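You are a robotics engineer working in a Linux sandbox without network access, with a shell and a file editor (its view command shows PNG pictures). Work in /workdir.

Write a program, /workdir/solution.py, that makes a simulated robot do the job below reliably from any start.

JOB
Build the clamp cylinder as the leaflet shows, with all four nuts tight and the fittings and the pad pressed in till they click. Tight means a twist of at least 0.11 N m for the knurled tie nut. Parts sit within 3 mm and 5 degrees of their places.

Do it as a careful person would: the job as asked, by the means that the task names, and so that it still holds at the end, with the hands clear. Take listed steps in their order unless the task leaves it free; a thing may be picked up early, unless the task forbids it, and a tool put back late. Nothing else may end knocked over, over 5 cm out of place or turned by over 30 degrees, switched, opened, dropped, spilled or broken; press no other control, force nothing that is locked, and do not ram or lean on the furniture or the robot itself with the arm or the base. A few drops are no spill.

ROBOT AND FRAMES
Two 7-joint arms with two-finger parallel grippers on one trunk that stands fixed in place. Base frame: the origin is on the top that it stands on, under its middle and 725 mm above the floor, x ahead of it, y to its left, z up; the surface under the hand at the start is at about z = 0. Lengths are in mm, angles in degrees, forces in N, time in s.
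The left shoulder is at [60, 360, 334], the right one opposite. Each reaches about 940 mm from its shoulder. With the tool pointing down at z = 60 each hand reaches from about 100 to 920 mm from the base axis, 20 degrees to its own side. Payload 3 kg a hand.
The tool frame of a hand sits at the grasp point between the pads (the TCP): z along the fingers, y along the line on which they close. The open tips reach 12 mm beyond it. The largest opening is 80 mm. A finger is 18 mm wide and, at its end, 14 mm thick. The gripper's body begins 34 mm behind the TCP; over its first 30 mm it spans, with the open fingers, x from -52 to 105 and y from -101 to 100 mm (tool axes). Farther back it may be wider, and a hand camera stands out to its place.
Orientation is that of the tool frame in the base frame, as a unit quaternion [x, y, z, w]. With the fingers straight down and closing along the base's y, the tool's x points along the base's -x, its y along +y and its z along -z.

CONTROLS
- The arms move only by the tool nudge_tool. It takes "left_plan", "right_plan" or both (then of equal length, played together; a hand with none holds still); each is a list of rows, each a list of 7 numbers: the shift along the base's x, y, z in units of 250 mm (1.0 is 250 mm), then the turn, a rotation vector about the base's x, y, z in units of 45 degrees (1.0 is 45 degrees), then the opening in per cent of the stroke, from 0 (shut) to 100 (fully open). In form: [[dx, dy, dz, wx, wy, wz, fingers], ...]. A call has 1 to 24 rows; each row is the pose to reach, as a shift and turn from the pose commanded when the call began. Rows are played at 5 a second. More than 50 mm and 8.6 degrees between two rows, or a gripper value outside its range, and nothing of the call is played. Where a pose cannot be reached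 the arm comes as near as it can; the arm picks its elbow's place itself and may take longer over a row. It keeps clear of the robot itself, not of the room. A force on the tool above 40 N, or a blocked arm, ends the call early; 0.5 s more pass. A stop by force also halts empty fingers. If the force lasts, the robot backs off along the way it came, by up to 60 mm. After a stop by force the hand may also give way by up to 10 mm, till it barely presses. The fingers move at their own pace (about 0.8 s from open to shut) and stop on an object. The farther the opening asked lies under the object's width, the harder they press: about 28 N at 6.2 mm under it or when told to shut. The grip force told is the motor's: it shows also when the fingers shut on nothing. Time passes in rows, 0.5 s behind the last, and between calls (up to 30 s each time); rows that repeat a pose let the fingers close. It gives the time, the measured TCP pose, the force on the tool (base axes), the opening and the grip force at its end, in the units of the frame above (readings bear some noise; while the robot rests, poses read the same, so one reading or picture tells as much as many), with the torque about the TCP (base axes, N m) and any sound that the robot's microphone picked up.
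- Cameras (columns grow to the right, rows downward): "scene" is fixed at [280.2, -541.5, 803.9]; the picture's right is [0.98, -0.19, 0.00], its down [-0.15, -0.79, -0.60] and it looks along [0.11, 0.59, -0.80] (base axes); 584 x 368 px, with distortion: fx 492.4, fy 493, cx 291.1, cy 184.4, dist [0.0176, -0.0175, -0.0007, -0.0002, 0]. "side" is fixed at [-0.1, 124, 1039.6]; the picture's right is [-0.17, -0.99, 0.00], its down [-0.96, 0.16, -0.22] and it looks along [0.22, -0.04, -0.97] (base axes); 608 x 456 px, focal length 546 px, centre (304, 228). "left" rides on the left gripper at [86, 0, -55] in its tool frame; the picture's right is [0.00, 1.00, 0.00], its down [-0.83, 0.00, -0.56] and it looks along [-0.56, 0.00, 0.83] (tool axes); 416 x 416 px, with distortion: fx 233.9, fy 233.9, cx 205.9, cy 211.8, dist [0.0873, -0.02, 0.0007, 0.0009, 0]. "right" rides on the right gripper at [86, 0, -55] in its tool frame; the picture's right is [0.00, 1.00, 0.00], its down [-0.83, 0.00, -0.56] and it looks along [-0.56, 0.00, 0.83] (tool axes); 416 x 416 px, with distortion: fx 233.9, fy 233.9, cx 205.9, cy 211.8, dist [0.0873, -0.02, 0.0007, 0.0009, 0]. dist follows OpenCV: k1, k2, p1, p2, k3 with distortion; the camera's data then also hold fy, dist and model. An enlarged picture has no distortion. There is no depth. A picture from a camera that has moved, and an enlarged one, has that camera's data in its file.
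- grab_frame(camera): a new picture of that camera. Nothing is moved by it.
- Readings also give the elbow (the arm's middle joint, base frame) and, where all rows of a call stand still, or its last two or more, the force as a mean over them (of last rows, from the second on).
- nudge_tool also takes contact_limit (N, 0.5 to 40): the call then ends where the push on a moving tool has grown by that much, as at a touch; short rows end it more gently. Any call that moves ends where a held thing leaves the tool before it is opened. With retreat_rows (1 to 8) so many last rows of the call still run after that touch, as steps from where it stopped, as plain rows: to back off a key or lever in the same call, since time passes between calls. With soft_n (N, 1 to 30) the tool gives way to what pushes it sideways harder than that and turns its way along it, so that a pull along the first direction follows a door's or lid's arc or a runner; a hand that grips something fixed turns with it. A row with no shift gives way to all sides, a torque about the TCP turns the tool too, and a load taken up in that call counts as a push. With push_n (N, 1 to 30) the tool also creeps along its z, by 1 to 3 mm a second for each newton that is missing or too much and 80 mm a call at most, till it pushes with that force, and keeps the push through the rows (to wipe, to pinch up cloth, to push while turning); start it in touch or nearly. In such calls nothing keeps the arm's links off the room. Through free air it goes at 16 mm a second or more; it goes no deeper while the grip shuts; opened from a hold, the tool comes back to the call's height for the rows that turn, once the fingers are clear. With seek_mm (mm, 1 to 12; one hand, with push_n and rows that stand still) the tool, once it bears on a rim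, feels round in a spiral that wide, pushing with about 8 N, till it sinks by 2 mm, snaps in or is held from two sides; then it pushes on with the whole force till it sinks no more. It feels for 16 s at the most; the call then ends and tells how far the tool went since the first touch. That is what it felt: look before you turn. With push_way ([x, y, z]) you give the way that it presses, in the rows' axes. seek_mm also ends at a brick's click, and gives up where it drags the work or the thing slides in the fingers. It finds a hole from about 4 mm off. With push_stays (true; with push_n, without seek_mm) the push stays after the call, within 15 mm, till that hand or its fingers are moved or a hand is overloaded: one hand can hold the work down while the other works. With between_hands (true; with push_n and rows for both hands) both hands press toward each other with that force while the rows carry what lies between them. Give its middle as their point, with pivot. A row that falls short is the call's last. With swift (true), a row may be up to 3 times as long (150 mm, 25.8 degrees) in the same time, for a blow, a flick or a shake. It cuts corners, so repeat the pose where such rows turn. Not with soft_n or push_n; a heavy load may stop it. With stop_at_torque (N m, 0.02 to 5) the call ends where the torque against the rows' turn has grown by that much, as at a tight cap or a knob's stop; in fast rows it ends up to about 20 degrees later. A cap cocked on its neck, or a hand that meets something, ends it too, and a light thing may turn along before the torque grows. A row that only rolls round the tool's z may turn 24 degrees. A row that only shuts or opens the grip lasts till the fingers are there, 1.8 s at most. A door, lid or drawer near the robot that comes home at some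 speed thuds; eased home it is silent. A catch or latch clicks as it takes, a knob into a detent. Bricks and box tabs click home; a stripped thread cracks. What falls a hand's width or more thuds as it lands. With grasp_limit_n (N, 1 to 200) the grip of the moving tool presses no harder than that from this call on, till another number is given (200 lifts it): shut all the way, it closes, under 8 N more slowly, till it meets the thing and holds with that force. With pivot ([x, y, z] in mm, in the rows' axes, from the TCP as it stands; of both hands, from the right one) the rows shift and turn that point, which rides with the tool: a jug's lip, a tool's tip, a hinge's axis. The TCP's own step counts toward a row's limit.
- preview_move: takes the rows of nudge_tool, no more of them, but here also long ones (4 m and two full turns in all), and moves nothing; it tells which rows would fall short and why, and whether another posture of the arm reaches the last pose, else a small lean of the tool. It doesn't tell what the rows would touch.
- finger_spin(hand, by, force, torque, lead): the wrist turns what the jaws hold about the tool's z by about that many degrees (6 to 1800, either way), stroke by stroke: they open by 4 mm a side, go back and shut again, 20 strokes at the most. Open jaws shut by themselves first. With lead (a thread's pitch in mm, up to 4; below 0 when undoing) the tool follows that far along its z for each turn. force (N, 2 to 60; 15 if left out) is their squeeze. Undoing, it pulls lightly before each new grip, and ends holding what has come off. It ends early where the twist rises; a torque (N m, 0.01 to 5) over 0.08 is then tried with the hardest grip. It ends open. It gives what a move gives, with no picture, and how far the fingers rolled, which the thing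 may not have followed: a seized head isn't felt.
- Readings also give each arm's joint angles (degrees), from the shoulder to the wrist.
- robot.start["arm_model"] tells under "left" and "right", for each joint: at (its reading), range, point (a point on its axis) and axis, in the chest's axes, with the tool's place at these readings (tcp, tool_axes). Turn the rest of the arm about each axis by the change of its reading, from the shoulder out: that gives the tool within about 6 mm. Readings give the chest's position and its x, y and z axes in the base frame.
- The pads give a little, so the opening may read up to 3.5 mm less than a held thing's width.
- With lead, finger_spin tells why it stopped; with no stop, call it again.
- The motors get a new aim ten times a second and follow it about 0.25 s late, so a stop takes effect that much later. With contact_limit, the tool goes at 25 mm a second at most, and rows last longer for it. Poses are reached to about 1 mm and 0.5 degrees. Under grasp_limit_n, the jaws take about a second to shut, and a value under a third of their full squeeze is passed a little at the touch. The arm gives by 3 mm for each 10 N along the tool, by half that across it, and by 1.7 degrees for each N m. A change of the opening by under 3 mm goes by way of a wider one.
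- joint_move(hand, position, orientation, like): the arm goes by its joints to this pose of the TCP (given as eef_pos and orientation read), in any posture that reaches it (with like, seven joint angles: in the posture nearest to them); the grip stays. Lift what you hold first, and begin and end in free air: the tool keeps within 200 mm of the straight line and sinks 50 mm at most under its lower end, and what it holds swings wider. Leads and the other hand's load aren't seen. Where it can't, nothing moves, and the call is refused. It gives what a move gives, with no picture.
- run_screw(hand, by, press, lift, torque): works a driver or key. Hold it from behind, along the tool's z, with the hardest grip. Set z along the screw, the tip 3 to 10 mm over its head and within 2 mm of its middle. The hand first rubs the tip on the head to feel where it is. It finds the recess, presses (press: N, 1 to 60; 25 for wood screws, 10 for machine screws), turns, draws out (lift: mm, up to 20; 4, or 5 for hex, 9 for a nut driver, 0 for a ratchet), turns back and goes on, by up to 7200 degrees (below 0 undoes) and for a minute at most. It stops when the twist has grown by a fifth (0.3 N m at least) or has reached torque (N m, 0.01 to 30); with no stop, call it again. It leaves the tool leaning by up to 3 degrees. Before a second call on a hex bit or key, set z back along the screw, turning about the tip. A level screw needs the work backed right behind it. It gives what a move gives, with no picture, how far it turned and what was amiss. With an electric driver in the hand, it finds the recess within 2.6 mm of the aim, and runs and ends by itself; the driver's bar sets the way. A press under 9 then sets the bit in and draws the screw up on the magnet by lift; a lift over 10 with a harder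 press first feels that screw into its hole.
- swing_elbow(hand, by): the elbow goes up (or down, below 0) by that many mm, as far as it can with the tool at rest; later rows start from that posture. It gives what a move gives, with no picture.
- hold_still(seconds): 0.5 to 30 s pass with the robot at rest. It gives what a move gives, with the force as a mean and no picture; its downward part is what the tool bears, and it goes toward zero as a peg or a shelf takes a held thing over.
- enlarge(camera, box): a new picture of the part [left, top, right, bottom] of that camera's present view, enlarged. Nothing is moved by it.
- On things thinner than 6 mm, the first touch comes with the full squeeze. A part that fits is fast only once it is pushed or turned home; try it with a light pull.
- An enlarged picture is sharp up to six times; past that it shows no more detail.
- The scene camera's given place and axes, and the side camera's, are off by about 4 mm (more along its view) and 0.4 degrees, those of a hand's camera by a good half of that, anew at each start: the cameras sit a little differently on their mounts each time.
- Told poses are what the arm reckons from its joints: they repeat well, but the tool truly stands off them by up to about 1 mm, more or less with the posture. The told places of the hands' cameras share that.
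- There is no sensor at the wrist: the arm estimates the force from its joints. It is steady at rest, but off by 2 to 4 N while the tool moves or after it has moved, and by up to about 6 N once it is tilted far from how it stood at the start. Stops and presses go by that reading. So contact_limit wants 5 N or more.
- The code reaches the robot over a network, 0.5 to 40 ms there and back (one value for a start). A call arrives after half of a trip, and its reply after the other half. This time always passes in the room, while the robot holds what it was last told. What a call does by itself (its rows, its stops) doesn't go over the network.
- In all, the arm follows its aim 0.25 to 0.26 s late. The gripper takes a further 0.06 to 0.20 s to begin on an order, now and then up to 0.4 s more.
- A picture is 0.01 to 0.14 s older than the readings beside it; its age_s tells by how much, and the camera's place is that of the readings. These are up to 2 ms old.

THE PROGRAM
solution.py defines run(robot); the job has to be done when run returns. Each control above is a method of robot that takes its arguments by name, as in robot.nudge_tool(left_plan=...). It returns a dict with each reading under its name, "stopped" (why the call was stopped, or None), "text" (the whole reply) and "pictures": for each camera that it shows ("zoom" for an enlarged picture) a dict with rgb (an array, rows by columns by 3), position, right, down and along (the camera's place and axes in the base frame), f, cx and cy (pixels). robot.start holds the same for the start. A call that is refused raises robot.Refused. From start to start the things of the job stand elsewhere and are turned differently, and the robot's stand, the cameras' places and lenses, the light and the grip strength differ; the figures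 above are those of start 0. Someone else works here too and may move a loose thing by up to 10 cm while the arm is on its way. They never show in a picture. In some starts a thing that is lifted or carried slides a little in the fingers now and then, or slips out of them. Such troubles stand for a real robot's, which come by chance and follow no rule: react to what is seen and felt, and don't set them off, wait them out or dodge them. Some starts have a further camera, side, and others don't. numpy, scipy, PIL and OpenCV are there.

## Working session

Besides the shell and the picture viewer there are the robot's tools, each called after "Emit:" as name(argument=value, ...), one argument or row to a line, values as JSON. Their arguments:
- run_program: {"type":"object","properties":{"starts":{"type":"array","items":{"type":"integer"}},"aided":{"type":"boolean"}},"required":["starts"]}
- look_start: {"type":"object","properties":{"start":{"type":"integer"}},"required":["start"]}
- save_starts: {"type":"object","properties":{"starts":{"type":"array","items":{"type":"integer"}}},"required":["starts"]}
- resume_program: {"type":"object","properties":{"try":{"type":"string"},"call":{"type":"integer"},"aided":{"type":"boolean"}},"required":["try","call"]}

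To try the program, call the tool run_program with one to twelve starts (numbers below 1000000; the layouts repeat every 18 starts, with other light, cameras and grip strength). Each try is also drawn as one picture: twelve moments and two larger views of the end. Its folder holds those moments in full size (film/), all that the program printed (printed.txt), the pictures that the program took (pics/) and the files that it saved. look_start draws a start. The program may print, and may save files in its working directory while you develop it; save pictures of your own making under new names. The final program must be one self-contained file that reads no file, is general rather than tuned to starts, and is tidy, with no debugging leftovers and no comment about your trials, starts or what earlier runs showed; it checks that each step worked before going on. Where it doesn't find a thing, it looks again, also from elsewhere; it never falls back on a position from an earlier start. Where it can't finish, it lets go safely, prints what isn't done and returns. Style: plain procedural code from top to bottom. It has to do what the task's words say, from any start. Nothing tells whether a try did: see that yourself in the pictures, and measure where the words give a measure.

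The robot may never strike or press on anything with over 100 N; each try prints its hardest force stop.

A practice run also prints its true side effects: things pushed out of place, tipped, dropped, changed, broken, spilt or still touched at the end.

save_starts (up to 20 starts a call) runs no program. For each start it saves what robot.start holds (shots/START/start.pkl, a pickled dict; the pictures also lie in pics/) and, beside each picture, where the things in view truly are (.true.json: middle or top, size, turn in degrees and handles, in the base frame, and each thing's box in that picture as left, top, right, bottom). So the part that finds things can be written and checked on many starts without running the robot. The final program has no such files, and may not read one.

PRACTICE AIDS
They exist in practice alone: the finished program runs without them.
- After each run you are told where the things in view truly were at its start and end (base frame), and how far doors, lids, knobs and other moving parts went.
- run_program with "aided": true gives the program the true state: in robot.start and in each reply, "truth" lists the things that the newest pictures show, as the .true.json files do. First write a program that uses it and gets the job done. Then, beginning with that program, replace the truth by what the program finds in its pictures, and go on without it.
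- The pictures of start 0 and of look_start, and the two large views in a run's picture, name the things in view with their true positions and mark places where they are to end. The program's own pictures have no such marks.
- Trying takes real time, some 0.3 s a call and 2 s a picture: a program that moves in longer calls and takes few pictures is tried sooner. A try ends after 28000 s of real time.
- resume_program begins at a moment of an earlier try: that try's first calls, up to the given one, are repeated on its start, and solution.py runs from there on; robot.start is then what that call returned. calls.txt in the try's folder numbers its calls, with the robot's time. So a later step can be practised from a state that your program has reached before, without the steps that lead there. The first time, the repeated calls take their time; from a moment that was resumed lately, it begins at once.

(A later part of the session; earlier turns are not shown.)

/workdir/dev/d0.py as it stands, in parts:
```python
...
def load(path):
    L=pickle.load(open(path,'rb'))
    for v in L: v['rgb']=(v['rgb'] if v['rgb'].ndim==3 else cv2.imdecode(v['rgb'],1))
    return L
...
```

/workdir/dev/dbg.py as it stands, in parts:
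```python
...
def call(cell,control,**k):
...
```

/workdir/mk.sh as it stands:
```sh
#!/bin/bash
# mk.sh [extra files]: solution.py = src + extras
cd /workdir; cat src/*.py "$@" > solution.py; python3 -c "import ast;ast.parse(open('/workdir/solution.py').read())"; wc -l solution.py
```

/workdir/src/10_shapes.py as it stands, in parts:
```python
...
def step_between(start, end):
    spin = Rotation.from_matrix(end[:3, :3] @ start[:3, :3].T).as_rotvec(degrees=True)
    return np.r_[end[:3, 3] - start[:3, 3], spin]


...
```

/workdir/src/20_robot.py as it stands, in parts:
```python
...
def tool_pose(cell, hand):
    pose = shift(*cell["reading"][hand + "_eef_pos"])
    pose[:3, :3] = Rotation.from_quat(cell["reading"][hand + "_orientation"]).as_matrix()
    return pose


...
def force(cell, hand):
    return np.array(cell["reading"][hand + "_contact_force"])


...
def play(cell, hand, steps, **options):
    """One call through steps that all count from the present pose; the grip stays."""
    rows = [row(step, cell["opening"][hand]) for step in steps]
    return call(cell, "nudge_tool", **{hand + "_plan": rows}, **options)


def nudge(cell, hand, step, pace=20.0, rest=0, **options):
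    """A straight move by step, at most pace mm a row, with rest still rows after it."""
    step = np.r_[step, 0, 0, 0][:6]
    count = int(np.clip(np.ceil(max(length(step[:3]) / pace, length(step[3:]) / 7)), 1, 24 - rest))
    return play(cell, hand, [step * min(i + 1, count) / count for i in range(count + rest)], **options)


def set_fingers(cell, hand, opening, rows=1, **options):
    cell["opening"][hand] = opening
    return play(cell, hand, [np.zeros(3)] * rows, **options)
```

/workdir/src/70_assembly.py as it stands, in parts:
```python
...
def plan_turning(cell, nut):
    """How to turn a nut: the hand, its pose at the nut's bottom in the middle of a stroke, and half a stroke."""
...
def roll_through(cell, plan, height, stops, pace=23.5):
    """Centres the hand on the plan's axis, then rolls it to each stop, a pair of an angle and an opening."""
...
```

Emit:
run_program(
  starts=[13,5,7,8],
)

```text
start 13: the program ran to its end; ended at 1205 s after 938 calls; force stops 0; side effects: none; picture: runs/019_start13/film.png
truly, at the start (base frame, mm): cylinder foot middle [270.0, -78.0, 60.0], turned 166.0 degrees; barrel gasket middle [143.0, 50.0, 14.0], turned -81.0 degrees; cylinder barrel middle [430.0, -60.0, 30.0], turned 90.0 degrees; piston middle [197.0, 208.0, 50.0], turned -160.0 degrees; buffer ring middle [280.0, 85.0, 5.0], turned 8.0 degrees; cylinder head middle [573.0, -223.0, 10.0], turned -81.0 degrees; rod bush middle [341.0, -274.0, 11.0], turned -24.0 degrees; knurled tie nut middle [393.0, -127.0, 7.0], turned 95.0 degrees; knurled tie nut middle [438.0, -126.0, 7.0], turned 123.0 degrees; knurled tie nut middle [275.0, -193.0, 7.0], turned 180.0 degrees; knurled tie nut middle [391.0, -197.0, 7.0], turned 8.0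 degrees; red air fitting middle [366.0, -411.0, 16.0], turned 124.0 degrees; blue air fitting middle [447.0, -3.0, 16.0], turned 3.0 degrees; pressure pad middle [285.0, 207.0, 9.0], turned 108.0 degrees; cylinder leaflet middle [629.0, 150.0, 133.0], turned -90.0 degrees; fitting block middle [445.0, -250.0, 10.0], turned -90.0 degrees
truly, at the end (base frame, mm): cylinder foot middle [269.0, -75.0, 60.0], turned 164.0 degrees; barrel gasket middle [269.0, -75.0, 32.0], turned -72.0 degrees; cylinder barrel middle [269.0, -76.0, 64.0], turned 1.0 degrees; piston middle [269.0, -76.0, 90.0], turned -69.0 degrees; buffer ring middle [268.0, -76.0, 61.0], turned 19.0 degrees; cylinder head middle [254.0, -71.0, 100.0], turned 164.0 degrees; rod bush middle [269.0, -76.0, 109.0], turned -53.0 degrees; knurled tie nut middle [255.0, -49.0, 117.0], turned 50.0 degrees; knurled tie nut middle [283.0, -101.0, 117.0], turned 120.0 degrees; knurled tie nut middle [243.0, -90.0, 117.0], turned 120.0 degrees; knurled tie nut middle [295.0, -61.0, 117.0], turned 17.0 degrees; red air fitting middle [317.0, -89.0, 36.0], turned 59.0 degrees; blue air fitting middle [221.0, -62.0, 115.0], turned -13.0 degrees; pressure pad middle [269.0, -76.0, 139.0], turned 74.0 degrees; gasket rest middle [145.0, 49.0, 6.0], turned -80.0 degrees; fitting block middle [445.0, -250.0, 10.0], turned -90.0 degrees
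                                                                                                                                                                                                                                                                                                                                                                                                                                                                                                                                                                                                                                                                                                                                                                                                                                                                                                                                                                                                                                                                                                                                                                                                                                                                                                                                                                                                                                                                                                                                                                                                                                                                                                                                                                                                                                                                                                                                                                                                                                                                                                                                                                                                                                                                                                                                                                                                                                                 
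END t=1205 real=2213 built=13 ['144 piston: the part does not go in', '194 piston: the part does not go in', '1197 pad: the part does not go in']

start 5: the program ran to its end; ended at 336 s after 272 calls; force stops 0; side effects: none; picture: runs/019_start5/film.png
truly, at the start (base frame, mm): cylinder foot middle [308.0, -37.0, 60.0], turned -129.0 degrees; barrel gasket middle [314.0, 160.0, 14.0], turned -62.0 degrees; cylinder barrel middle [302.0, 330.0, 30.0], turned -80.0 degrees; piston middle [131.0, 22.0, 50.0], turned -86.0 degrees; buffer ring middle [432.0, 313.0, 5.0], turned 153.0 degrees; cylinder head middle [59.0, -131.0, 10.0], turned 153.0 degrees; rod bush middle [581.0, -153.0, 11.0], turned -113.0 degrees; knurled tie nut middle [421.0, -92.0, 7.0], turned 105.0 degrees; knurled tie nut middle [436.0, -139.0, 7.0], turned -42.0 degrees; knurled tie nut middle [228.0, -187.0, 7.0], turned 175.0 degrees; knurled tie nut middle [162.0, -68.0, 7.0], turned 72.0 degrees; red air fitting middle [370.0, -174.0, 16.0], turned -126.0 degrees; blue air fitting middle [241.0, -153.0, 16.0], turned -6.0 degrees; pressure pad middle [434.0, 227.0, 9.0], turned 161.0 degrees; cylinder leaflet middle [609.0, 214.0, 133.0], turned -88.0 degrees; fitting block middle [445.0, -250.0, 10.0], turned -90.0 degrees
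truly, at the end (base frame, mm): cylinder foot middle [308.0, -37.0, 60.0], turned -129.0 degrees; barrel gasket middle [308.0, -37.0, 32.0], turned -104.0 degrees; cylinder barrel middle [307.0, -37.0, 64.0], turned -21.0 degrees; piston middle [307.0, -36.0, 90.0], turned -46.0 degrees; buffer ring middle [306.0, -36.0, 61.0], turned 124.0 degrees; cylinder head middle [59.0, -131.0, 10.0], turned 153.0 degrees; rod bush middle [581.0, -153.0, 11.0], turned -113.0 degrees; knurled tie nut middle [421.0, -92.0, 7.0], turned 105.0 degrees; knurled tie nut middle [436.0, -139.0, 7.0], turned -42.0 degrees; knurled tie nut middle [228.0, -187.0, 7.0], turned 175.0 degrees; knurled tie nut middle [162.0, -68.0, 7.0], turned 72.0 degrees; red air fitting middle [370.0, -174.0, 16.0], turned -126.0 degrees; blue air fitting middle [241.0, -153.0, 16.0], turned -6.0 degrees; pressure pad middle [434.0, 227.0, 9.0], turned 161.0 degrees; fitting block middle [445.0, -250.0, 10.0], turned -90.0 degrees; gasket rest middle [314.0, 160.0, 6.0], turned -62.0 degrees
                                                                                                                                                                                                                                                                                                                                                                                                                                                                                                                                                                                                                                                                                                                                                                                                                                                                                                                                                                                                                                                                                                                                                                                                                                                                                                                                                                             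                                                                                                                                                                                                                                                                                                                                                                                                                                                                                                                                                                                                                                                                                                                                                                              
END t=336 real=559 built=4 ['125 piston: the part does not go in', '206 head: the fingers did not close on the part', '216 head: the fingers did not close on the part', '225 head: the fingers did not close on the part', '235 head: the fingers did not close on the part', '245 head: the fingers did not close on the part', '255 head: the fingers did not close on the part', '265 head: the fingers did not close on the part']

start 7: the program ran to its end; ended at 251 s after 206 calls; force stops 0; side effects: cyl nut0 is still touched; picture: runs/019_start7/film.png
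truly, at the start (base frame, mm): cylinder foot middle [172.0, -22.0, 60.0], turned -4.0 degrees; barrel gasket middle [243.0, 192.0, 14.0], turned -75.0 degrees; cylinder barrel middle [352.0, 224.0, 30.0], turned -142.0 degrees; piston middle [327.0, 5.0, 50.0], turned 62.0 degrees; buffer ring middle [304.0, 77.0, 5.0], turned -58.0 degrees; cylinder head middle [339.0, -267.0, 10.0], turned -102.0 degrees; rod bush middle [165.0, -216.0, 11.0], turned 76.0 degrees; knurled tie nut middle [210.0, 90.0, 7.0], turned -43.0 degrees; knurled tie nut middle [440.0, -36.0, 7.0], turned 35.0 degrees; knurled tie nut middle [479.0, -323.0, 7.0], turned 54.0 degrees; knurled tie nut middle [593.0, -189.0, 7.0], turned -50.0 degrees; red air fitting middle [387.0, -16.0, 16.0], turned 128.0 degrees; blue air fitting middle [341.0, 161.0, 16.0], turned -62.0 degrees; pressure pad middle [261.0, 290.0, 9.0], turned 47.0 degrees; fitting block middle [445.0, -150.0, 10.0], turned -90.0 degrees; cylinder leaflet middle [629.0, 250.0, 133.0], turned -90.0 degrees
truly, at the end (base frame, mm): cylinder foot middle [280.0, -135.0, 60.0], turned -1.0 degrees; barrel gasket middle [280.0, -135.0, 32.0], turned -57.0 degrees; cylinder barrel middle [280.0, -135.0, 64.0], turned 177.0 degrees; piston middle [280.0, -135.0, 90.0], turned 42.0 degrees; buffer ring middle [280.0, -135.0, 61.0], turned -96.0 degrees; cylinder head middle [296.0, -135.0, 100.0], turned -1.0 degrees; rod bush middle [280.0, -135.0, 109.0], turned 54.0 degrees; knurled tie nut middle [302.0, -116.0, 132.0], turned -91.0 degrees; knurled tie nut middle [440.0, -36.0, 7.0], turned 35.0 degrees; knurled tie nut middle [479.0, -323.0, 7.0], turned 54.0 degrees; knurled tie nut middle [593.0, -189.0, 7.0],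 turned -50.0 degrees; red air fitting middle [387.0, -16.0, 16.0], turned 128.0 degrees; blue air fitting middle [341.0, 161.0, 16.0], turned -62.0 degrees; pressure pad middle [261.0, 290.0, 9.0], turned 47.0 degrees; fitting block middle [445.0, -150.0, 10.0], turned -90.0 degrees; gasket rest middle [243.0, 192.0, 6.0], turned -75.0 degrees
                                                                                                                                                                                                                                                                                                                                                                                                                                                                                                                                                                                                                                                                                                                                                                                                                                                                                                                                                                                                                                                                                                                                                                                                                                                                                                                                                                                                                                                                                                                                                                                                                                                                                                                                                                                                                                                                                                                                                                                                                                                                                                                                     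                                                                                                                                                                                                                                                                       
END t=251 real=459 built=6 ['232 nut: the part does not go in', '250 nut: the part does not go in', '251 nut: the nut is not in its place: the part cannot be set in with this grasp']

start 8: the program ran to its end; ended at 966 s after 674 calls; force stops 0; side effects: none; picture: runs/019_start8/film.png
truly, at the start (base frame, mm): cylinder foot middle [434.0, 230.0, 60.0], turned -89.0 degrees; barrel gasket middle [212.0, 46.0, 14.0], turned -81.0 degrees; cylinder barrel middle [263.0, -61.0, 30.0], turned -28.0 degrees; piston middle [268.0, 242.0, 50.0], turned 107.0 degrees; buffer ring middle [347.0, 304.0, 5.0], turned 75.0 degrees; cylinder head middle [412.0, -91.0, 10.0], turned -103.0 degrees; rod bush middle [207.0, -148.0, 11.0], turned 93.0 degrees; knurled tie nut middle [337.0, -55.0, 7.0], turned 155.0 degrees; knurled tie nut middle [333.0, -212.0, 7.0], turned 140.0 degrees; knurled tie nut middle [234.0, -267.0, 7.0], turned 149.0 degrees; knurled tie nut middle [316.0, -162.0, 7.0], turned -3.0 degrees; red air fitting middle [527.0, -119.0, 16.0], turned 46.0 degrees; blue air fitting middle [339.0, -290.0, 16.0], turned -120.0 degrees; pressure pad middle [461.0, 69.0, 9.0], turned -12.0 degrees; cylinder leaflet middle [621.0, 150.0, 133.0], turned -88.0 degrees; fitting block middle [445.0, -250.0, 10.0], turned -90.0 degrees
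truly, at the end (base frame, mm): cylinder foot middle [434.0, 228.0, 60.0], turned -89.0 degrees; barrel gasket middle [434.0, 228.0, 32.0], turned -83.0 degrees; cylinder barrel middle [433.0, 228.0, 64.0], turned 19.0 degrees; piston middle [433.0, 229.0, 90.0], turned 88.0 degrees; buffer ring middle [434.0, 229.0, 61.0], turned 76.0 degrees; cylinder head middle [434.0, 211.0, 100.0], turned -89.0 degrees; rod bush middle [359.0, 142.0, 11.0], turned -150.0 degrees; knurled tie nut middle [337.0, -55.0, 7.0], turned 155.0 degrees; knurled tie nut middle [333.0, -212.0, 7.0], turned 140.0 degrees; knurled tie nut middle [234.0, -267.0, 7.0], turned 149.0 degrees; knurled tie nut middle [316.0, -162.0, 7.0], turned -3.0 degrees; red air fitting middle [527.0, -119.0, 16.0], turned 46.0 degrees; blue air fitting middle [339.0, -290.0, 16.0], turned -120.0 degrees; pressure pad middle [461.0, 69.0, 9.0], turned -12.0 degrees; fitting block middle [445.0, -250.0, 10.0], turned -90.0 degrees; gasket rest middle [212.0, 46.0, 6.0], turned -81.0 degrees
                                                                                                                                                                                                                                                                                                                                                                                                                                                                                                                                                                                                                                                                                                                                                                                                                                                                                                                                                                                                                                                                                                                                                                                                                                                                                                                                                                                   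                                                                                                                                                                                                                                                                                                                                                                                                                                                                                                                                                                                                                                                                                                                                                   
END t=961 real=1567 built=5 ['187 bush: the hand was stopped on its way', '240 bush: the part is no longer where it was seen', '314 bush: the part is no longer where it was seen', '395 bush: the part is no longer where it was seen', '454 bush: the part is no longer where it was seen', '520 bush: the part is no longer where it was seen', '570 bush: the part is no longer where it was seen', '655 bush: the part is no longer where it was seen']
```

```bash
cd /workdir; f=runs/019_start13/printed.txt; grep -E "=====" $f | cut -c1-80; awk '/== piston/,/== buffer/' $f | grep -vE "route|fit locate" | sed -E 's/\[ *-?[0-9]+( +-?[0-9]+){6}\]//' | cut -c1-170 | head -60
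```

```text
   5.6 place_foot ========== foot call 29 real 52
   5.6 add_part ========== gasket call 29 real 54
  49.8 add_part ========== barrel call 51 real 95
  72.6 add_part ========== piston call 72 real 130
 228.3 add_part ========== buffer ring call 134 real 382
 254.3 add_part ========== head call 157 real 428
 292.2 add_part ========== bush call 181 real 478
 313.3 add_part ========== nut call 201 real 513
 328.7 go_to_nut ========== turning call 220 real 538
 503.6 add_part ========== nut call 363 real 910
 525.8 go_to_nut ========== turning call 383 real 959
 708.8 add_part ========== nut call 529 real 1282
 734.2 go_to_nut ========== turning call 553 real 1332
 915.7 add_part ========== nut call 698 real 1643
 940.4 go_to_nut ========== turning call 720 real 1698
1131.2 add_part ========== red fitting call 869 real 2076
1151.7 add_part ========== blue fitting call 888 real 2108
1170.3 add_part ========== pad call 908 real 2140
  72.6 add_part ========== piston call 72 real 130
  72.6   plan_transfer ('right', 23, 'tilt 33', '[193.3 207.    0. ] h0 l0') (1.2s)
  79.3    #73 l nudge 24  [276.2, 620.7, 389.8] F [0.4, -0.1, -1.2] w 58.3 0.0   
  80.0    #74 l nudge 1  [249.6, 630.2, 399.3] F [-1.6, -1.0, 1.0] w 58.3 0.0   
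  81.9    #75 l joint 0  [249.1, 630.5, 400.3] F [-0.8, 0.0, 1.1] w 58.3 0.0   
  87.4    #76 r nudge 21  [196.5, 207.6, 175.3] F [-0.8, 1.1, -1.5] w 23.5 0.0   
  91.7    #77 r joint 0  [196.5, 207.3, 174.7] F [-0.5, 0.8, 0.6] w 23.5 0.0   
  91.7     fit pick_up v43 0.52 [2.5 1.2 1.1 0.  0.  0. ]
  91.7   fit_in_views ('[196.  208.1   1.2] h0 l0', array([ 0.2, -0.1,  0.1,  0. ,  0. ,  0. ])) (0.0s)
  93.1    #80 r nudge 3  [198.6, 208.0, 123.2] F [-1.2, 0.3, -0.1] w 23.5 0.2   
  93.1     fit pick_up v44 0.52 [-0.3  0.   0.6  0.   0.   0. ]
  93.1   fit_in_views ('[196.3 208.1   0.3] h0 l0', array([ 0.5, -0.1, -1.6,  0. ,  0. , -0. ])) (0.0s)
  94.8    #82 r nudge 6 {'contact_limit': 8} [198.8, 208.4, 94.4] F [-0.3, 1.6, 2.3] w 23.5 0.0   
  96.0    #83 r nudge 2  [198.8, 208.3, 94.5] F [-0.4, 1.4, 2.1] w 11.6 31.1   
  96.0   forget piston (0.0s)
  96.0     fit seen_in_hand v45 0.58 [ 0.2 -0.3 -0.4  0.1 -0.2  0.1]
  96.0   seen_in_hand [ 0.2 -0.3 -0.4  0.1 -0.2  0.1] (0.9s)
  97.1    #85 r nudge 3  [199.2, 208.1, 124.4] F [-0.8, 2.0, -2.6] w 11.6 31.1   
  99.3    #86 r nudge 8  [272.4, -75.2, 262.5] F [-0.2, 3.0, -1.9] w 11.6 30.9   
  99.3     fit seen_in_hand v46 0.64 [ 1.7 -0.1 -2.5  0.1 -0.8  0.1]
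  99.3   seen_in_hand [ 2.  -0.4 -2.9  0.2 -1.   0.1] (1.2s)
  99.3   check_grip [-47.2  -0.1  78. ] (1.2s)
  99.3   fit_in_views ('[268.9 -78.3  -0.6] h166 l0', array([ 0. ,  0.1,  0. ,  0. ,  0. , -0. ])) (0.0s)
 100.7    #89 r nudge 4  [271.7, -75.2, 217.8] F [-1.4, 1.4, -0.6] w 11.6 30.9   
 100.7   fit_in_views ('[269.4 -77.9  -0.6] h166 l0', array([-0.1, -0.2, -0.8,  0. ,  0. ,  0.1])) (0.0s)
 100.7   fit_in_views ('[269.  -78.1  33.4] h166 l0', array([-0.3, -0.2,  0. ,  0. ,  0. ,  0. ])) (0.0s)
 101.6    #91 r nudge 1  [271.5, -75.1, 214.4] F [-0.8, 0.8, -2.2] w 11.6 30.8   
 101.6   line_up [269.  -78.1  39.4] h56 l0 (8.0s)
 106.9    #92 r nudge 24 {'contact_limit': 6} [271.6, -75.4, 144.7] F [-1.9, 2.0, -0.6] w 11.6 30.7   
 108.6    #93 r nudge 6 {'contact_limit': 6} [271.2, -75.4, 134.9] F [-1.2, 3.9, 0.2] w 11.6 31.3   row 6 (right hand): the force on the tool changed by as much as was as
 125.5    #94 r nudge 2 {'push_n': 9, 'seek_mm': 3} [271.2, -76.8, 133.5] F [1.3, 2.0, 7.3] w 11.6 30.9   
 126.6    #95 r nudge 2 {'contact_limit': 6} [270.4, -77.3, 133.6] F [0.7, 0.3, -0.8] w 11.6 30.7   row 2 (right hand): the force on the tool changed by as much as was as
 143.7    #96 r nudge 2 {'push_n': 9, 'seek_mm': 3} [273.0, -77.7, 133.2] F [-1.8, 2.9, 5.0] w 11.6 31.4   
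 143.7 !! Setback in lower: the part does not go in
 148.0    #97 r nudge 15  [272.6, -78.3, 216.6] F [0.5, 1.5, -2.9] w 11.6 30.7   
 149.0    #98 r nudge 2  [271.0, -75.0, 259.9] F [0.0, 2.4, -1.6] w 11.6 31.1   
 149.0     fit seen_in_hand v49 0.62 [ 0.7  0.4 -1.1 -0.3 -0.2 -0.2]
 149.0   seen_in_hand [ 0.9  0.1 -1.5 -0.2 -0.3 -0.2] (0.8s)
 149.0   check_grip [-46.5   0.4  76.9] (0.8s)
 149.0   fit_in_views ('[268.7 -78.4  -0.8] h166 l0', array([-0. , -0.1, -0. ,  0. ,  0. ,  0.1])) (0.0s)
 150.2    #101 r nudge 3  [271.2, -74.5, 215.7] F [-1.2, 1.5, -1.4] w 11.6 31.0   
 150.2   fit_in_views ('[269.5 -78.1  -1. ] h166 l0', array([-0.2, -0. , -0.8,  0. ,  0. ,  0. ])) (0.0s)
 150.2   fit_in_views ('[269.6 -78.4  33. ] h166 l0', array([ 0.2, -0.4,  0. ,  0. ,  0. ,  0. ])) (0.0s)
 151.0    #103 r nudge 1  [271.1, -74.7, 212.8] F [-2.4, 1.0, -1.5] w 11.6 31.0   
 151.0   line_up [269.6 -78.4  39. ] h66 l0 (6.5s)
 153.7    #104 r nudge 24 {'contact_limit': 6} [271.0, -74.8, 187.0] F [-1.6, 0.5, -0.5] w 11.6 31.1   row 11 (right hand): the force on the tool changed by as much as wa
 175.4    #105 r nudge 2 {'push_n': 9, 'seek_mm': 3} [273.8, -74.0, 132.8] F [-4.5, 1.1, 7.8] w 11.6 31.3   
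 176.4    #106 r nudge 2 {'contact_limit': 6} [273.7, -74.5, 132.8] F [-1.1, 0.8, -0.9] w 11.6 31.1   row 2 (right hand): the force on the tool changed by as much as was 
 193.5    #107 r nudge 2 {'push_n': 9, 'seek_mm': 3} [276.8, -72.7, 132.6] F [-7.3, 1.2, 6.4] w 11.6 31.4   
 193.5 !! Setback in lower: the part does not go in
 197.0    #108 r nudge 15  [277.4, -73.6, 216.2] F [0.3, 0.7, -2.8] w 11.6 31.4   
 201.3    #109 r nudge 17  [397.8, 123.1, 114.1] F [0.1, 0.2, -2.4] w 11.6 30.8   
 201.3     fit seen_in_hand v52 0.46 [-0.7  0.3  0.5 -0.2  0.1 -0.1]
 201.3     fit seen_in_hand v52 0.64 [ 4.4  0.2 -1.6 -0.1  0.8 -0.1]
 201.3     fit seen_in_hand v52 0.13 [ 0.7 -0.3 -0.4  0.1 -0.2  0.1]
 201.3     fit seen_in_hand v52 0.52 [ 7.6  0.4  8.8 -0.2  0.1 -0.2]
 201.3     fit seen_in_hand v52 0.11 [ 0.4  0.2 -0.6 -0.1 -0.4 -0.1]
 201.3     fit seen_in_hand v52 0.59 [-10.    0.2  -2.   -0.   -0.4  -0. ]
 201.3     fit seen_in_hand v52 0.04 [ 1.   0.   0.2 -0.1  0.3 -0.1]
 201.3     fit seen_in_hand v52 0.21 [ 5.  -0.  -7.8 -0.1 -0.3 -0.1]
```

```bash
cd /workdir && cat > lg.sh <<'E'
#!/bin/bash
# lg.sh run from to [pattern to drop]
awk -v a=$2 -v b=$3 '$1+0>=a && $1+0<=b' runs/$1/printed.txt | grep -vE "route|fit locate|${4:-zzzz}" | sed -E 's/\[ *-?[0-9]+( +-?[0-9]+){6}\]//; s/array//; s/\(0\.0s\)//; s/the force on the tool changed by as much.*/CONTACT/; s/contact_limit/cl/; s/ \((left|right) hand\)//' | tr -s ' ' | cut -c1-170
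E
chmod +x lg.sh; ./lg.sh 019_start13 313 345 "fit "; f=runs/019_start13/printed.txt; grep -E "centre_on_nut gap|== turn" $f | awk '{printf "%s ", $4} /turn/{print ""}'; echo; grep twist_reading $f | awk 'NR%2{a=$3;next}{printf "%.2f ",a-$3} NR%28==0{print ""}'; ./lg.sh 019_start13 345 420 "fit " | head -44
```

```text
 313.3 #200 l nudge 3 [271.3, -75.5, 159.2] F [-0.2, 0.7, 0.1] w 37.0 0.0 
 313.3 add_part ========== nut call 201 real 513
 313.3 plan_transfer ('left', 14, 'tilt 0', '[ 274.4 -191.4 0. ] h0 l0') (0.8s)
 316.0 #202 l nudge 6 [274.6, -192.1, 94.8] F [-0.7, 0.1, 1.5] w 27.0 0.1 
 316.0 fit_in_views ('[ 277.9 -189.9 2.5] h-130 l0', ([0. , 0. , 0.1, 0. , 0. , 0. ])) 
 317.2 #205 l nudge 3 [277.4, -189.7, 35.3] F [-0.1, 0.2, 0.7] w 27.0 0.0 
 317.2 fit_in_views ('[ 277.3 -190.7 0.8] h-130 l0', ([-0.1, -0.2, -0.1, 0. , 0. , 0. ])) 
 318.8 #207 l nudge 5 {'cl': 8} [277.8, -190.5, 15.6] F [-2.7, 0.1, 1.9] w 27.0 0.0 
 319.9 #208 l nudge 2 [277.9, -190.5, 15.5] F [-1.8, 0.7, 1.5] w 14.0 31.5 
 319.9 forget nut 
 319.9 seen_in_hand [-1.1 0. 0.5 0.1 -1.3 0. ] (0.7s)
 321.1 #210 l nudge 3 [277.2, -190.9, 45.8] F [-0.3, 0.7, -1.1] w 14.0 30.9 
 322.7 #211 l nudge 5 [247.0, -90.5, 181.9] F [-0.5, -1.3, -0.8] w 14.0 31.4 
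 322.7 seen_in_hand [-1.3 0.1 0.6 0.1 -1.4 0. ] (0.9s)
 322.7 check_grip [-0.5 0. 14.7] (0.9s)
 322.7 fit_in_views ('[271.9 -76.4 -0.4] h165 l0', ([ 0. , -0. , 0.1, 0. , 0. , -0.2])) (0.1s)
 324.0 #214 l nudge 3 [245.9, -91.3, 141.5] F [-1.1, 0.6, 1.0] w 14.0 30.6 
 324.0 fit_in_views ('[272.2 -76.5 0.1] h165 l0', ([-0.2, 0.1, -0.1, 0. , 0. , -0.1])) (0.1s)
 325.1 #216 l nudge 1 [248.1, -91.6, 139.5] F [-3.3, 1.0, 1.2] w 14.0 30.6 
 325.1 line_up [246.5 -91.5 116.1] h-135 l0 (8.4s)
 326.6 #217 l nudge 4 {'cl': 6} [247.3, -90.8, 131.3] F [-1.1, 1.2, 2.3] w 14.0 30.4 row 4: CONTACT
 326.6 lower want 0.0 got 0.5 off [0.4 0.4] (2.6s)
 327.6 #218 l nudge 1 [246.3, -91.4, 131.3] F [0.3, 1.1, 1.8] w 28.1 0.0 
 328.7 #219 l nudge 3 [246.3, -90.8, 166.6] F [-1.1, 1.0, -0.7] w 28.1 0.1 
 328.7 go_to_nut ========== turning call 220 real 538
 329.9 #221 l nudge 2 [246.8, -91.9, 183.8] F [-0.5, -1.7, -0.5] w 21.9 0.1 
 331.3 #222 l joint 0 [246.9, -91.6, 183.9] F [-0.9, -0.1, -0.1] w 21.9 0.1 
 331.3 fit_in_views ('[271.5 -76.9 -0.2] h165 l0', ([ 0.5, -0.1, 0.7, 0. , 0. , -0. ])) 
 332.6 #224 l nudge 3 [245.7, -91.4, 149.9] F [-2.5, 1.3, 0.8] w 21.9 0.0 
 332.6 fit_in_views ('[271.7 -76.7 -0.1] h165 l0', ([-0.1, -0.2, -0.1, 0. , 0. , -0.1])) (0.1s)
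 333.8 #226 l nudge 2 [246.2, -92.0, 134.0] F [-1.8, 1.1, 1.1] w 21.9 0.1 
 333.8 go_to_nut ('left', np.float64(46.0), np.float64(0.0)) (7.6s)
 335.4 #227 l nudge 3 [246.0, -91.9, 132.6] F [0.2, 1.6, 0.3] w 20.0 0.1 
 335.4 centre_on_nut gap 6.32 axis [246.2 -91.7 109.9] (0.8s)
 340.5 #229 l nudge 22 [246.0, -91.7, 132.7] F [-1.3, 0.7, 1.5] w 19.7 0.1 
 340.5 centre_on_nut gap 5.60 axis [246. -92.5 109.9] (0.9s)
turning 
6.32 5.60 4.61 3.52 3.63 3.34 2.47 1.83 1.65 0.57 1.02 0.21 0.57 0.59 -0.05 -0.18 -0.38 -0.04 0.32 0.06 -0.22 -0.29 -0.01 0.23 0.06 0.07 turning 
6.65 5.36 5.39 4.46 4.59 3.17 3.67 2.21 2.03 1.86 1.52 0.48 0.76 0.32 0.56 0.30 0.70 0.27 -0.06 0.05 -0.21 -0.01 0.41 0.18 0.31 -0.15 -0.49 -0.03 turning 
6.23 4.67 3.85 3.34 3.08 2.26 2.22 1.39 1.14 0.42 -0.10 -1.00 -0.50 -1.18 -0.99 -1.13 -0.90 -1.52 -1.37 -1.28 -1.29 -1.57 -1.17 -1.37 -1.60 -1.51 -1.80 turning 
5.53 4.88 4.09 3.66 3.39 2.92 2.41 2.12 1.86 0.90 0.59 0.08 -0.21 -0.48 -0.37 -0.24 0.08 -0.54 -1.01 -0.44 -0.34 -0.18 -0.45 -0.61 -0.56 -0.26 -0.40 -0.82 -0.41 
-0.08 -0.04 -0.04 0.05 0.07 0.10 0.07 0.09 0.08 0.07 0.03 0.05 0.04 0.11 
0.14 -0.04 -0.04 -0.06 -0.06 -0.04 -0.06 -0.07 -0.02 -0.06 -0.09 -0.08 0.02 0.00 
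-0.01 -0.01 -0.01 0.01 0.06 0.07 -0.05 0.07 0.01 0.08 -0.01 0.01 0.11 0.00 
0.04 0.07 0.07 0.02 0.06 0.12 0.09 0.09 0.08 0.06 -0.04 0.08 0.02 -0.04 
 345.3 #231 l nudge 21 [246.1, -92.2, 132.4] F [-1.2, -0.3, 0.5] w 20.2 0.0 
 345.3 centre_on_nut gap 4.61 axis [245.5 -92.4 109.9] (0.8s)
 350.4 #233 l nudge 22 [245.4, -92.4, 131.9] F [-3.1, -0.5, 1.0] w 20.5 0.2 
 350.4 centre_on_nut gap 3.52 axis [245.5 -92.4 109.9] (1.2s)
 355.1 #235 l nudge 21 [245.9, -92.3, 133.1] F [-2.0, 0.4, -1.2] w 19.4 0.0 
 355.1 centre_on_nut gap 3.63 axis [245.8 -92.5 109.9] (0.9s)
 360.3 #237 l nudge 22 [244.9, -92.8, 132.2] F [-2.2, 1.9, 2.2] w 20.5 0.2 
 360.3 centre_on_nut gap 3.34 axis [245.7 -92.7 109.9] (0.8s)
 365.0 #239 l nudge 21 [245.9, -92.9, 132.5] F [-0.6, 0.1, -0.9] w 19.7 0.2 
 365.0 centre_on_nut gap 2.47 axis [245.4 -92.6 109.9] (0.8s)
 370.2 #241 l nudge 22 [245.1, -92.1, 131.8] F [-2.2, 1.4, -0.5] w 19.7 0.0 
 370.2 centre_on_nut gap 1.83 axis [245.4 -92.6 109.9] (1.1s)
 374.9 #243 l nudge 21 [245.6, -92.7, 132.7] F [-0.4, 1.7, 1.1] w 20.5 0.0 
 374.9 centre_on_nut gap 1.65 axis [245.2 -92.5 109.9] (0.8s)
 380.1 #245 l nudge 22 [245.2, -92.9, 132.3] F [-2.3, -0.3, 1.5] w 19.7 0.0 
 380.1 centre_on_nut gap 0.57 axis [245.3 -92.2 109.9] (0.8s)
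 384.8 #247 l nudge 21 [245.9, -91.3, 132.7] F [0.8, 0.6, 1.5] w 20.0 0.1 
 384.8 centre_on_nut gap 1.02 axis [245.8 -92.3 109.9] (0.8s)
 389.9 #249 l nudge 22 [245.1, -92.8, 132.1] F [-0.7, -0.9, -1.1] w 20.5 0.1 
 389.9 centre_on_nut gap 0.21 axis [245.7 -92.6 109.9] (1.1s)
 391.3 #251 l nudge 4 [246.4, -93.0, 133.4] F [-1.6, 0.7, 0.7] w 20.5 0.2 
 391.3 centre_on_nut gap 0.57 axis [245.4 -92.4 109.9] (0.8s)
 393.0 #253 l nudge 6 [245.8, -92.9, 127.0] F [1.0, -2.4, 0.8] w 13.2 31.5 
 395.0 twist_reading -0.070 (5.9s)
 396.4 #256 l nudge 1 [245.7, -92.8, 126.8] F [-0.6, 2.4, 1.1] w 20.2 0.1 
 398.4 twist_reading 0.010 (1.5s)
 399.5 #259 l nudge 3 [244.4, -91.6, 126.6] F [0.1, 1.3, 0.3] w 20.2 0.1 
 399.5 centre_on_nut gap 0.59 axis [245.3 -92.3 109.9] (0.9s)
 401.2 #261 l nudge 6 [246.2, -92.7, 126.6] F [-0.7, 0.1, 0.3] w 13.2 31.2 
 403.2 twist_reading 0.120 (6.3s)
 404.3 #264 l nudge 1 [245.9, -91.7, 126.7] F [-0.3, -1.0, 0.5] w 20.2 0.1 
 406.3 twist_reading 0.155 (2.0s)
 407.4 #267 l nudge 3 [245.3, -93.1, 127.4] F [-1.3, 0.2, 0.8] w 20.2 0.0 
 407.4 centre_on_nut gap -0.05 axis [245.4 -92.4 109.9] (0.9s)
 409.2 #269 l nudge 6 [245.2, -92.9, 126.2] F [1.7, -2.7, 0.2] w 13.2 31.1 
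 411.2 twist_reading 0.045 (5.8s)
 412.1 #272 l nudge 1 [244.8, -92.4, 127.2] F [-0.7, -0.4, 0.1] w 20.2 0.1 
 414.1 twist_reading 0.085 (1.8s)
 415.2 #275 l nudge 3 [245.8, -92.1, 126.4] F [-3.4, -1.6, -1.2] w 20.2 0.1 
 415.2 centre_on_nut gap -0.18 axis [245.4 -92.4 109.9] (1.0s)
 417.0 #277 l nudge 6 [245.2, -93.0, 127.1] F [0.3, 1.1, 1.0] w 14.0 30.7 
 419.0 twist_reading -0.150 (5.7s)
 419.9 #280 l nudge 1 [245.2, -93.0, 127.0] F [-1.9, 0.7, -0.6] w 20.0 0.0 
```

```bash
cd /workdir && for s in 13 5 7 8; do echo S$s; grep -E "add_part|[0-9]   seen_in_hand" runs/019_start$s/printed.txt | sed -E 's/ *[0-9.]+ add_part =+ ([a-z ]+) call.*/\n\1:/; s/.*seen_in_hand//; s/\([0-9.]+s\)//' | tr -s ' ' | awk '/:/{printf "\n%s",$0;next}{printf "%s",$0}' | cut -c1-150; done
```

```text
S13

gasket: [ 0.4 -0.1 -0.2 0.1 0.6 0. ]  [ 0. -0.1 0.2 -0.3 0.4 -0.1] 
barrel: [-0.2 -0.3 0.6 0. -0. -0. ]  [-0.1 -0.3 0.8 0.1 0.1 0. ] 
piston: [ 0.2 -0.3 -0.4 0.1 -0.2 0.1]  [ 2. -0.4 -2.9 0.2 -1. 0.1]  [ 0.9 0.1 -1.5 -0.2 -0.3 -0.2]  [ 4.6 -0.1 -1.9 -0. 0.6 -0. ]  [-0.2 -0.3 -0.6 0.1
buffer ring: [-0.2 0. 0.6 -0.3 -1.3 -0.1]  [ 0.1 0. 0.4 -0.7 -1. -0.2] 
head: [ 0.4 -0. -0.4 0.3 0.3 0.6]  [ 0.2 -0. -0.4 0.1 0.3 0.6] 
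bush: [ 1.5 0.2 -0.4 -0.1 1.1 0. ]  [0.3 0.2 0.7 0.3 1.6 0. ] 
nut: [-1.1 0. 0.5 0.1 -1.3 0. ]  [-1.3 0.1 0.6 0.1 -1.4 0. ] 
nut: [ 2.2 0.1 -1. -0.3 1. 0. ]  [-1.3 0.1 1.9 0.1 -1.2 0. ] 
nut: [ 2.1 0. -0.7 0. 3.3 -0. ]  [ 0.7 0. -0. 0.4 -1.1 0. ] 
nut: [-0.4 -0. 0.5 0.2 -1.1 0. ]  [-0.6 -0. 0.6 0.2 -1.2 0. ] 
red fitting: [-1.8 0. -0.6 -0. -3.8 -0. ]  [-2.1 -0. -0.5 0. -3.8 0. ] 
blue fitting: [ 1.4 0.1 -0.4 0.1 0.1 0. ]  [-0.3 0. 1.3 0.5 0.5 -0. ] 
pad: [ 0.1 -0.1 0.7 0.5 -2.3 0.2]  [-0.7 -0.1 1.5 0.1 -2.3 0.1]  [-1.2 0. 2.4 -0. -2. -0. ] 
S5

gasket: [ 0. -0.2 -0.2 0.3 0.5 -0. ]  [-0.4 0. 0.3 -0.1 0.2 -0. ] 
barrel: [-0.1 -0. -0.4 -0. -0.1 -0. ]  [ 0.2 0.2 -0.6 -0.2 -0.1 -0.1] 
piston: [ 0.6 -0.6 -0.8 0.3 -0.2 0.2]  [ 0.4 -0.4 -1.1 0.2 -0.5 0.1]  [ 0.7 -0.6 -1.9 0.3 -1. 0.2] 
buffer ring: [-0.7 -0. 0.6 -0.1 -1.4 -0. ]  [-1. -0. 0.8 0. -1.5 -0. ] 
head:
 335.6 !! NotDone in add_part: the head is not in its place: the fingers did not close on the part
S7
 [ 1.2 0.2 -0. -0. 0.4 0.1]  [ 3.4 0.4 1.7 -0.3 1.8 0.4] 
gasket: [ 0.4 -0.1 0.3 -0.6 1.5 -0.3]  [ 1.5 0. -0.5 -0.9 3.2 -0.5] 
barrel: [ 0.2 0. 0.5 -0.2 -0.2 -0.1]  [ 0.2 -0.1 0.4 -0.1 -0.3 -0. ] 
piston: [ 0.6 0.2 -1. -0.1 -1. -0. ]  [ 0.7 0.3 -1.4 -0.1 -1.4 -0. ] 
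buffer ring: [ 0.1 0. 0.6 0.5 -1.3 -0. ]  [ 0.5 0. 0.3 0.3 -1.1 -0. ] 
head: [ 1.5 0. -0.3 -0.2 0. -0.2]  [ 1.8 0. -0.4 -0.1 0.1 -0.1] 
bush: [-0.1 0.1 0. -0.3 -0.8 -0.2]  [-0.1 0.1 0. -0.5 -0.7 -0.2] 
nut: [-0.7 0.1 2.1 -0.1 4. -0.1]  [ 0.7 0.1 0.5 0. -0.8 0. ]  [-1.1 0.1 1.3 -0. -0.6 0. ] 
 251.0 !! NotDone in add_part: the nut is not in its place: the part cannot be set in with this grasp
S8

gasket: [ 0.6 -0.2 -0.6 0.5 0.4 0. ]  [-0.7 -0.1 0.4 0.4 -0.3 0. ] 
barrel: [-0.4 0.3 0.2 -0.3 0.1 -0. ]  [-0.4 0.4 0.1 -0.3 -0.2 -0. ] 
piston: [-0.2 -0.1 0.4 -0.1 -1. 0. ]  [-0.2 0. -0.3 -0.3 -1.7 -0. ] 
buffer ring: [-0.7 -0. 0.6 0.1 -1.3 0. ]  [-1. 0. 0.8 0.2 -1.3 0. ] 
head: [ 0.7 -0.1 -0.3 -0. 0.4 -0. ]  [ 0.4 -0.1 1.7 0.1 -1.4 0.1] 
bush: [-0.1 0.2 -0.2 -0. -1.3 -0. ] 
```

```bash
cd /workdir && cat > dev/res.py <<'E'
def resume(robot,path):
    cell=pickle.load(open('/workdir/runs/'+path,'rb'));cell.update(robot=robot,reading=robot.start);_C['cell']=cell;return cell
def tru(name,above=-1): return [(t['centre'],t['yaw'],t['tilt']) for t in _C.get('truth',[]) if name in t['name'] and t['centre'][2]>above]
def extra(r): return {k:v for k,v in r.items() if not k.startswith(('left_','right_','chest')) and k not in('text','truth','pictures','t','arm_model') and v is not None}
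E
cat > dev/e20.py <<'E'
def _run(robot):
    cell=resume(robot,'019_start13/cell_220.pkl');h='left';cell['opening'][h]=20
    plan=plan_turning(cell,cell['built'][-1]);plan['axis'][:3,3]=[245.6,-92.5,109.9];plan['nut']['at']=plan['nut']['at']-[0,0,5.6]
    M=lambda:cell['reading'][h+'_moment'][2]
    def rollto(a,n,**k):
        a0=step_between(plan['axis'],tool_pose(cell,h))[5]
        return play(cell,h,[[0,0,0,0,0,(a-a0)*(i+1)/n] for i in range(n)],**k)
    roll_through(cell,plan,23,[(24,20)])
    for lim in (5,5,5,5,5,8,8,12,12,16,16,22,22,200,200):
        roll_through(cell,plan,17,[(24,20)]);set_fingers(cell,h,0,grasp_limit_n=lim);m0=M();g=cell['reading'][h+'_grip_force']
        rollto(-24,2);m1=M();set_fingers(cell,h,20,grasp_limit_n=200)
        print('RES lim',lim,g,m0,m1,M(),tru('nut',50),tru('foot'))
    for op in (20,0):
      for th in (0.12,0.2,0.3,0.45):
        roll_through(cell,plan,17,[(28,20),(20,20)]);set_fingers(cell,h,op);m0=M()
        r=rollto(-20,5,stop_at_torque=th);m1=M();a=step_between(plan['axis'],tool_pose(cell,h))[5];set_fingers(cell,h,20)
        print('RES stop',op,th,m0,m1,M(),round(a),(r['stopped'] or '')[:130],tru('nut',50))
    for th in (0.15,0.3,0.5):
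        roll_through(cell,plan,17,[(15,20)])
        r=call(cell,'finger_spin',hand=h,by=30,force=60,torque=th,lead=1)
        print('RES spin',th,extra(r),round(step_between(plan['axis'],tool_pose(cell,h))[5]),tru('nut',50),tru('foot'))
    for lim in (6,10):
        roll_through(cell,plan,22,[(0,20)]);set_fingers(cell,h,0,grasp_limit_n=lim);o=[cell['reading'][h+'_grip_force'],force(cell,h)[2]]
        for k in range(2): nudge(cell,h,[0,0,-4],1);o+=[tool_pose(cell,h)[2,3],force(cell,h)[2]]
        set_fingers(cell,h,20,grasp_limit_n=200);print('RES slide',np.array(o),force(cell,h),tool_pose(cell,h)[2,3])
E
./mk.sh dev/dbg.py dev/res.py dev/e20.py; sed -n 247,252p runs/019_start13/calls.txt
```

```text
1687 solution.py
247 384.8 s nudge_tool
248 384.8 s enlarge
249 389.9 s nudge_tool
250 389.9 s enlarge
251 391.3 s nudge_tool
252 391.3 s enlarge
```

Emit:
resume_program(
  try="019_start13",
  call=249,
  aided=true,
)

```text
start 13: the program ran to its end; ended at 408 s after 16 calls; force stops 0; side effects: cyl nut2 is still touched; picture: runs/020_start13/film.png
truly, at the start (base frame, mm): cylinder foot middle [270.0, -78.0, 60.0], turned 166.0 degrees; barrel gasket middle [143.0, 50.0, 14.0], turned -81.0 degrees; cylinder barrel middle [430.0, -60.0, 30.0], turned 90.0 degrees; piston middle [197.0, 208.0, 50.0], turned -160.0 degrees; buffer ring middle [280.0, 85.0, 5.0], turned 8.0 degrees; cylinder head middle [573.0, -223.0, 10.0], turned -81.0 degrees; rod bush middle [341.0, -274.0, 11.0], turned -24.0 degrees; knurled tie nut middle [393.0, -127.0, 7.0], turned 95.0 degrees; knurled tie nut middle [438.0, -126.0, 7.0], turned 123.0 degrees; knurled tie nut middle [275.0, -193.0, 7.0], turned 180.0 degrees; knurled tie nut middle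 [391.0, -197.0, 7.0], turned 8.0 degrees; red air fitting middle [366.0, -411.0, 16.0], turned 124.0 degrees; blue air fitting middle [447.0, -3.0, 16.0], turned 3.0 degrees; pressure pad middle [285.0, 207.0, 9.0], turned 108.0 degrees; cylinder leaflet middle [629.0, 150.0, 133.0], turned -90.0 degrees; fitting block middle [445.0, -250.0, 10.0], turned -90.0 degrees
truly, at the end (base frame, mm): cylinder foot middle [270.0, -78.0, 60.0], turned 165.0 degrees; barrel gasket middle [270.0, -79.0, 32.0], turned -71.0 degrees; cylinder barrel middle [270.0, -78.0, 64.0], turned 2.0 degrees; piston middle [270.0, -78.0, 90.0], turned -59.0 degrees; buffer ring middle [269.0, -78.0, 61.0], turned 24.0 degrees; cylinder head middle [254.0, -74.0, 100.0], turned 165.0 degrees; rod bush middle [269.0, -78.0, 109.0], turned -5.0 degrees; knurled tie nut middle [393.0, -127.0, 7.0], turned 95.0 degrees; knurled tie nut middle [438.0, -126.0, 7.0], turned 123.0 degrees; knurled tie nut middle [244.0, -93.0, 117.0], turned 177.0 degrees; knurled tie nut middle [391.0, -197.0, 7.0], turned 8.0 degrees; red air fitting middle [366.0, -411.0, 16.0], turned 124.0 degrees; blue air fitting middle [447.0, -3.0, 16.0], turned 3.0 degrees; pressure pad middle [285.0, 207.0, 9.0], turned 108.0 degrees; gasket rest middle [145.0, 49.0, 6.0], turned -80.0 degrees; fitting block middle [445.0, -250.0, 10.0], turned -90.0 degrees
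                                                                                                                                                                                                                                                                                                                                                                                                                                                                                                                                                                                                                                                                                                                                                                                                                                                                                                                                                                                                                                                                                                                                                                                                                                                                                                                                                                                                                                                                                                                                                                                                                                                                                                                                                                                                                                                                                                                                                                                                                                                                                                                                           
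```

```bash
cd /workdir; grep RES runs/020*/printed.txt | cut -c1-420
```

```text
RES lim 5 5.6 0.1 0.1 0.12 [([244.0, -93.0, 117.0], -107.0, 0)] [([270.0, -78.0, 60.0], 165.0, 0)]
RES lim 5 3.6 0.03 0.13 0.16 [([244.0, -93.0, 117.0], -151.0, 0)] [([270.0, -78.0, 60.0], 165.0, 0)]
RES lim 5 2.9 0.07 0.15 0.15 [([244.0, -93.0, 117.0], 177.0, 0)] [([270.0, -78.0, 60.0], 165.0, 0)]
```

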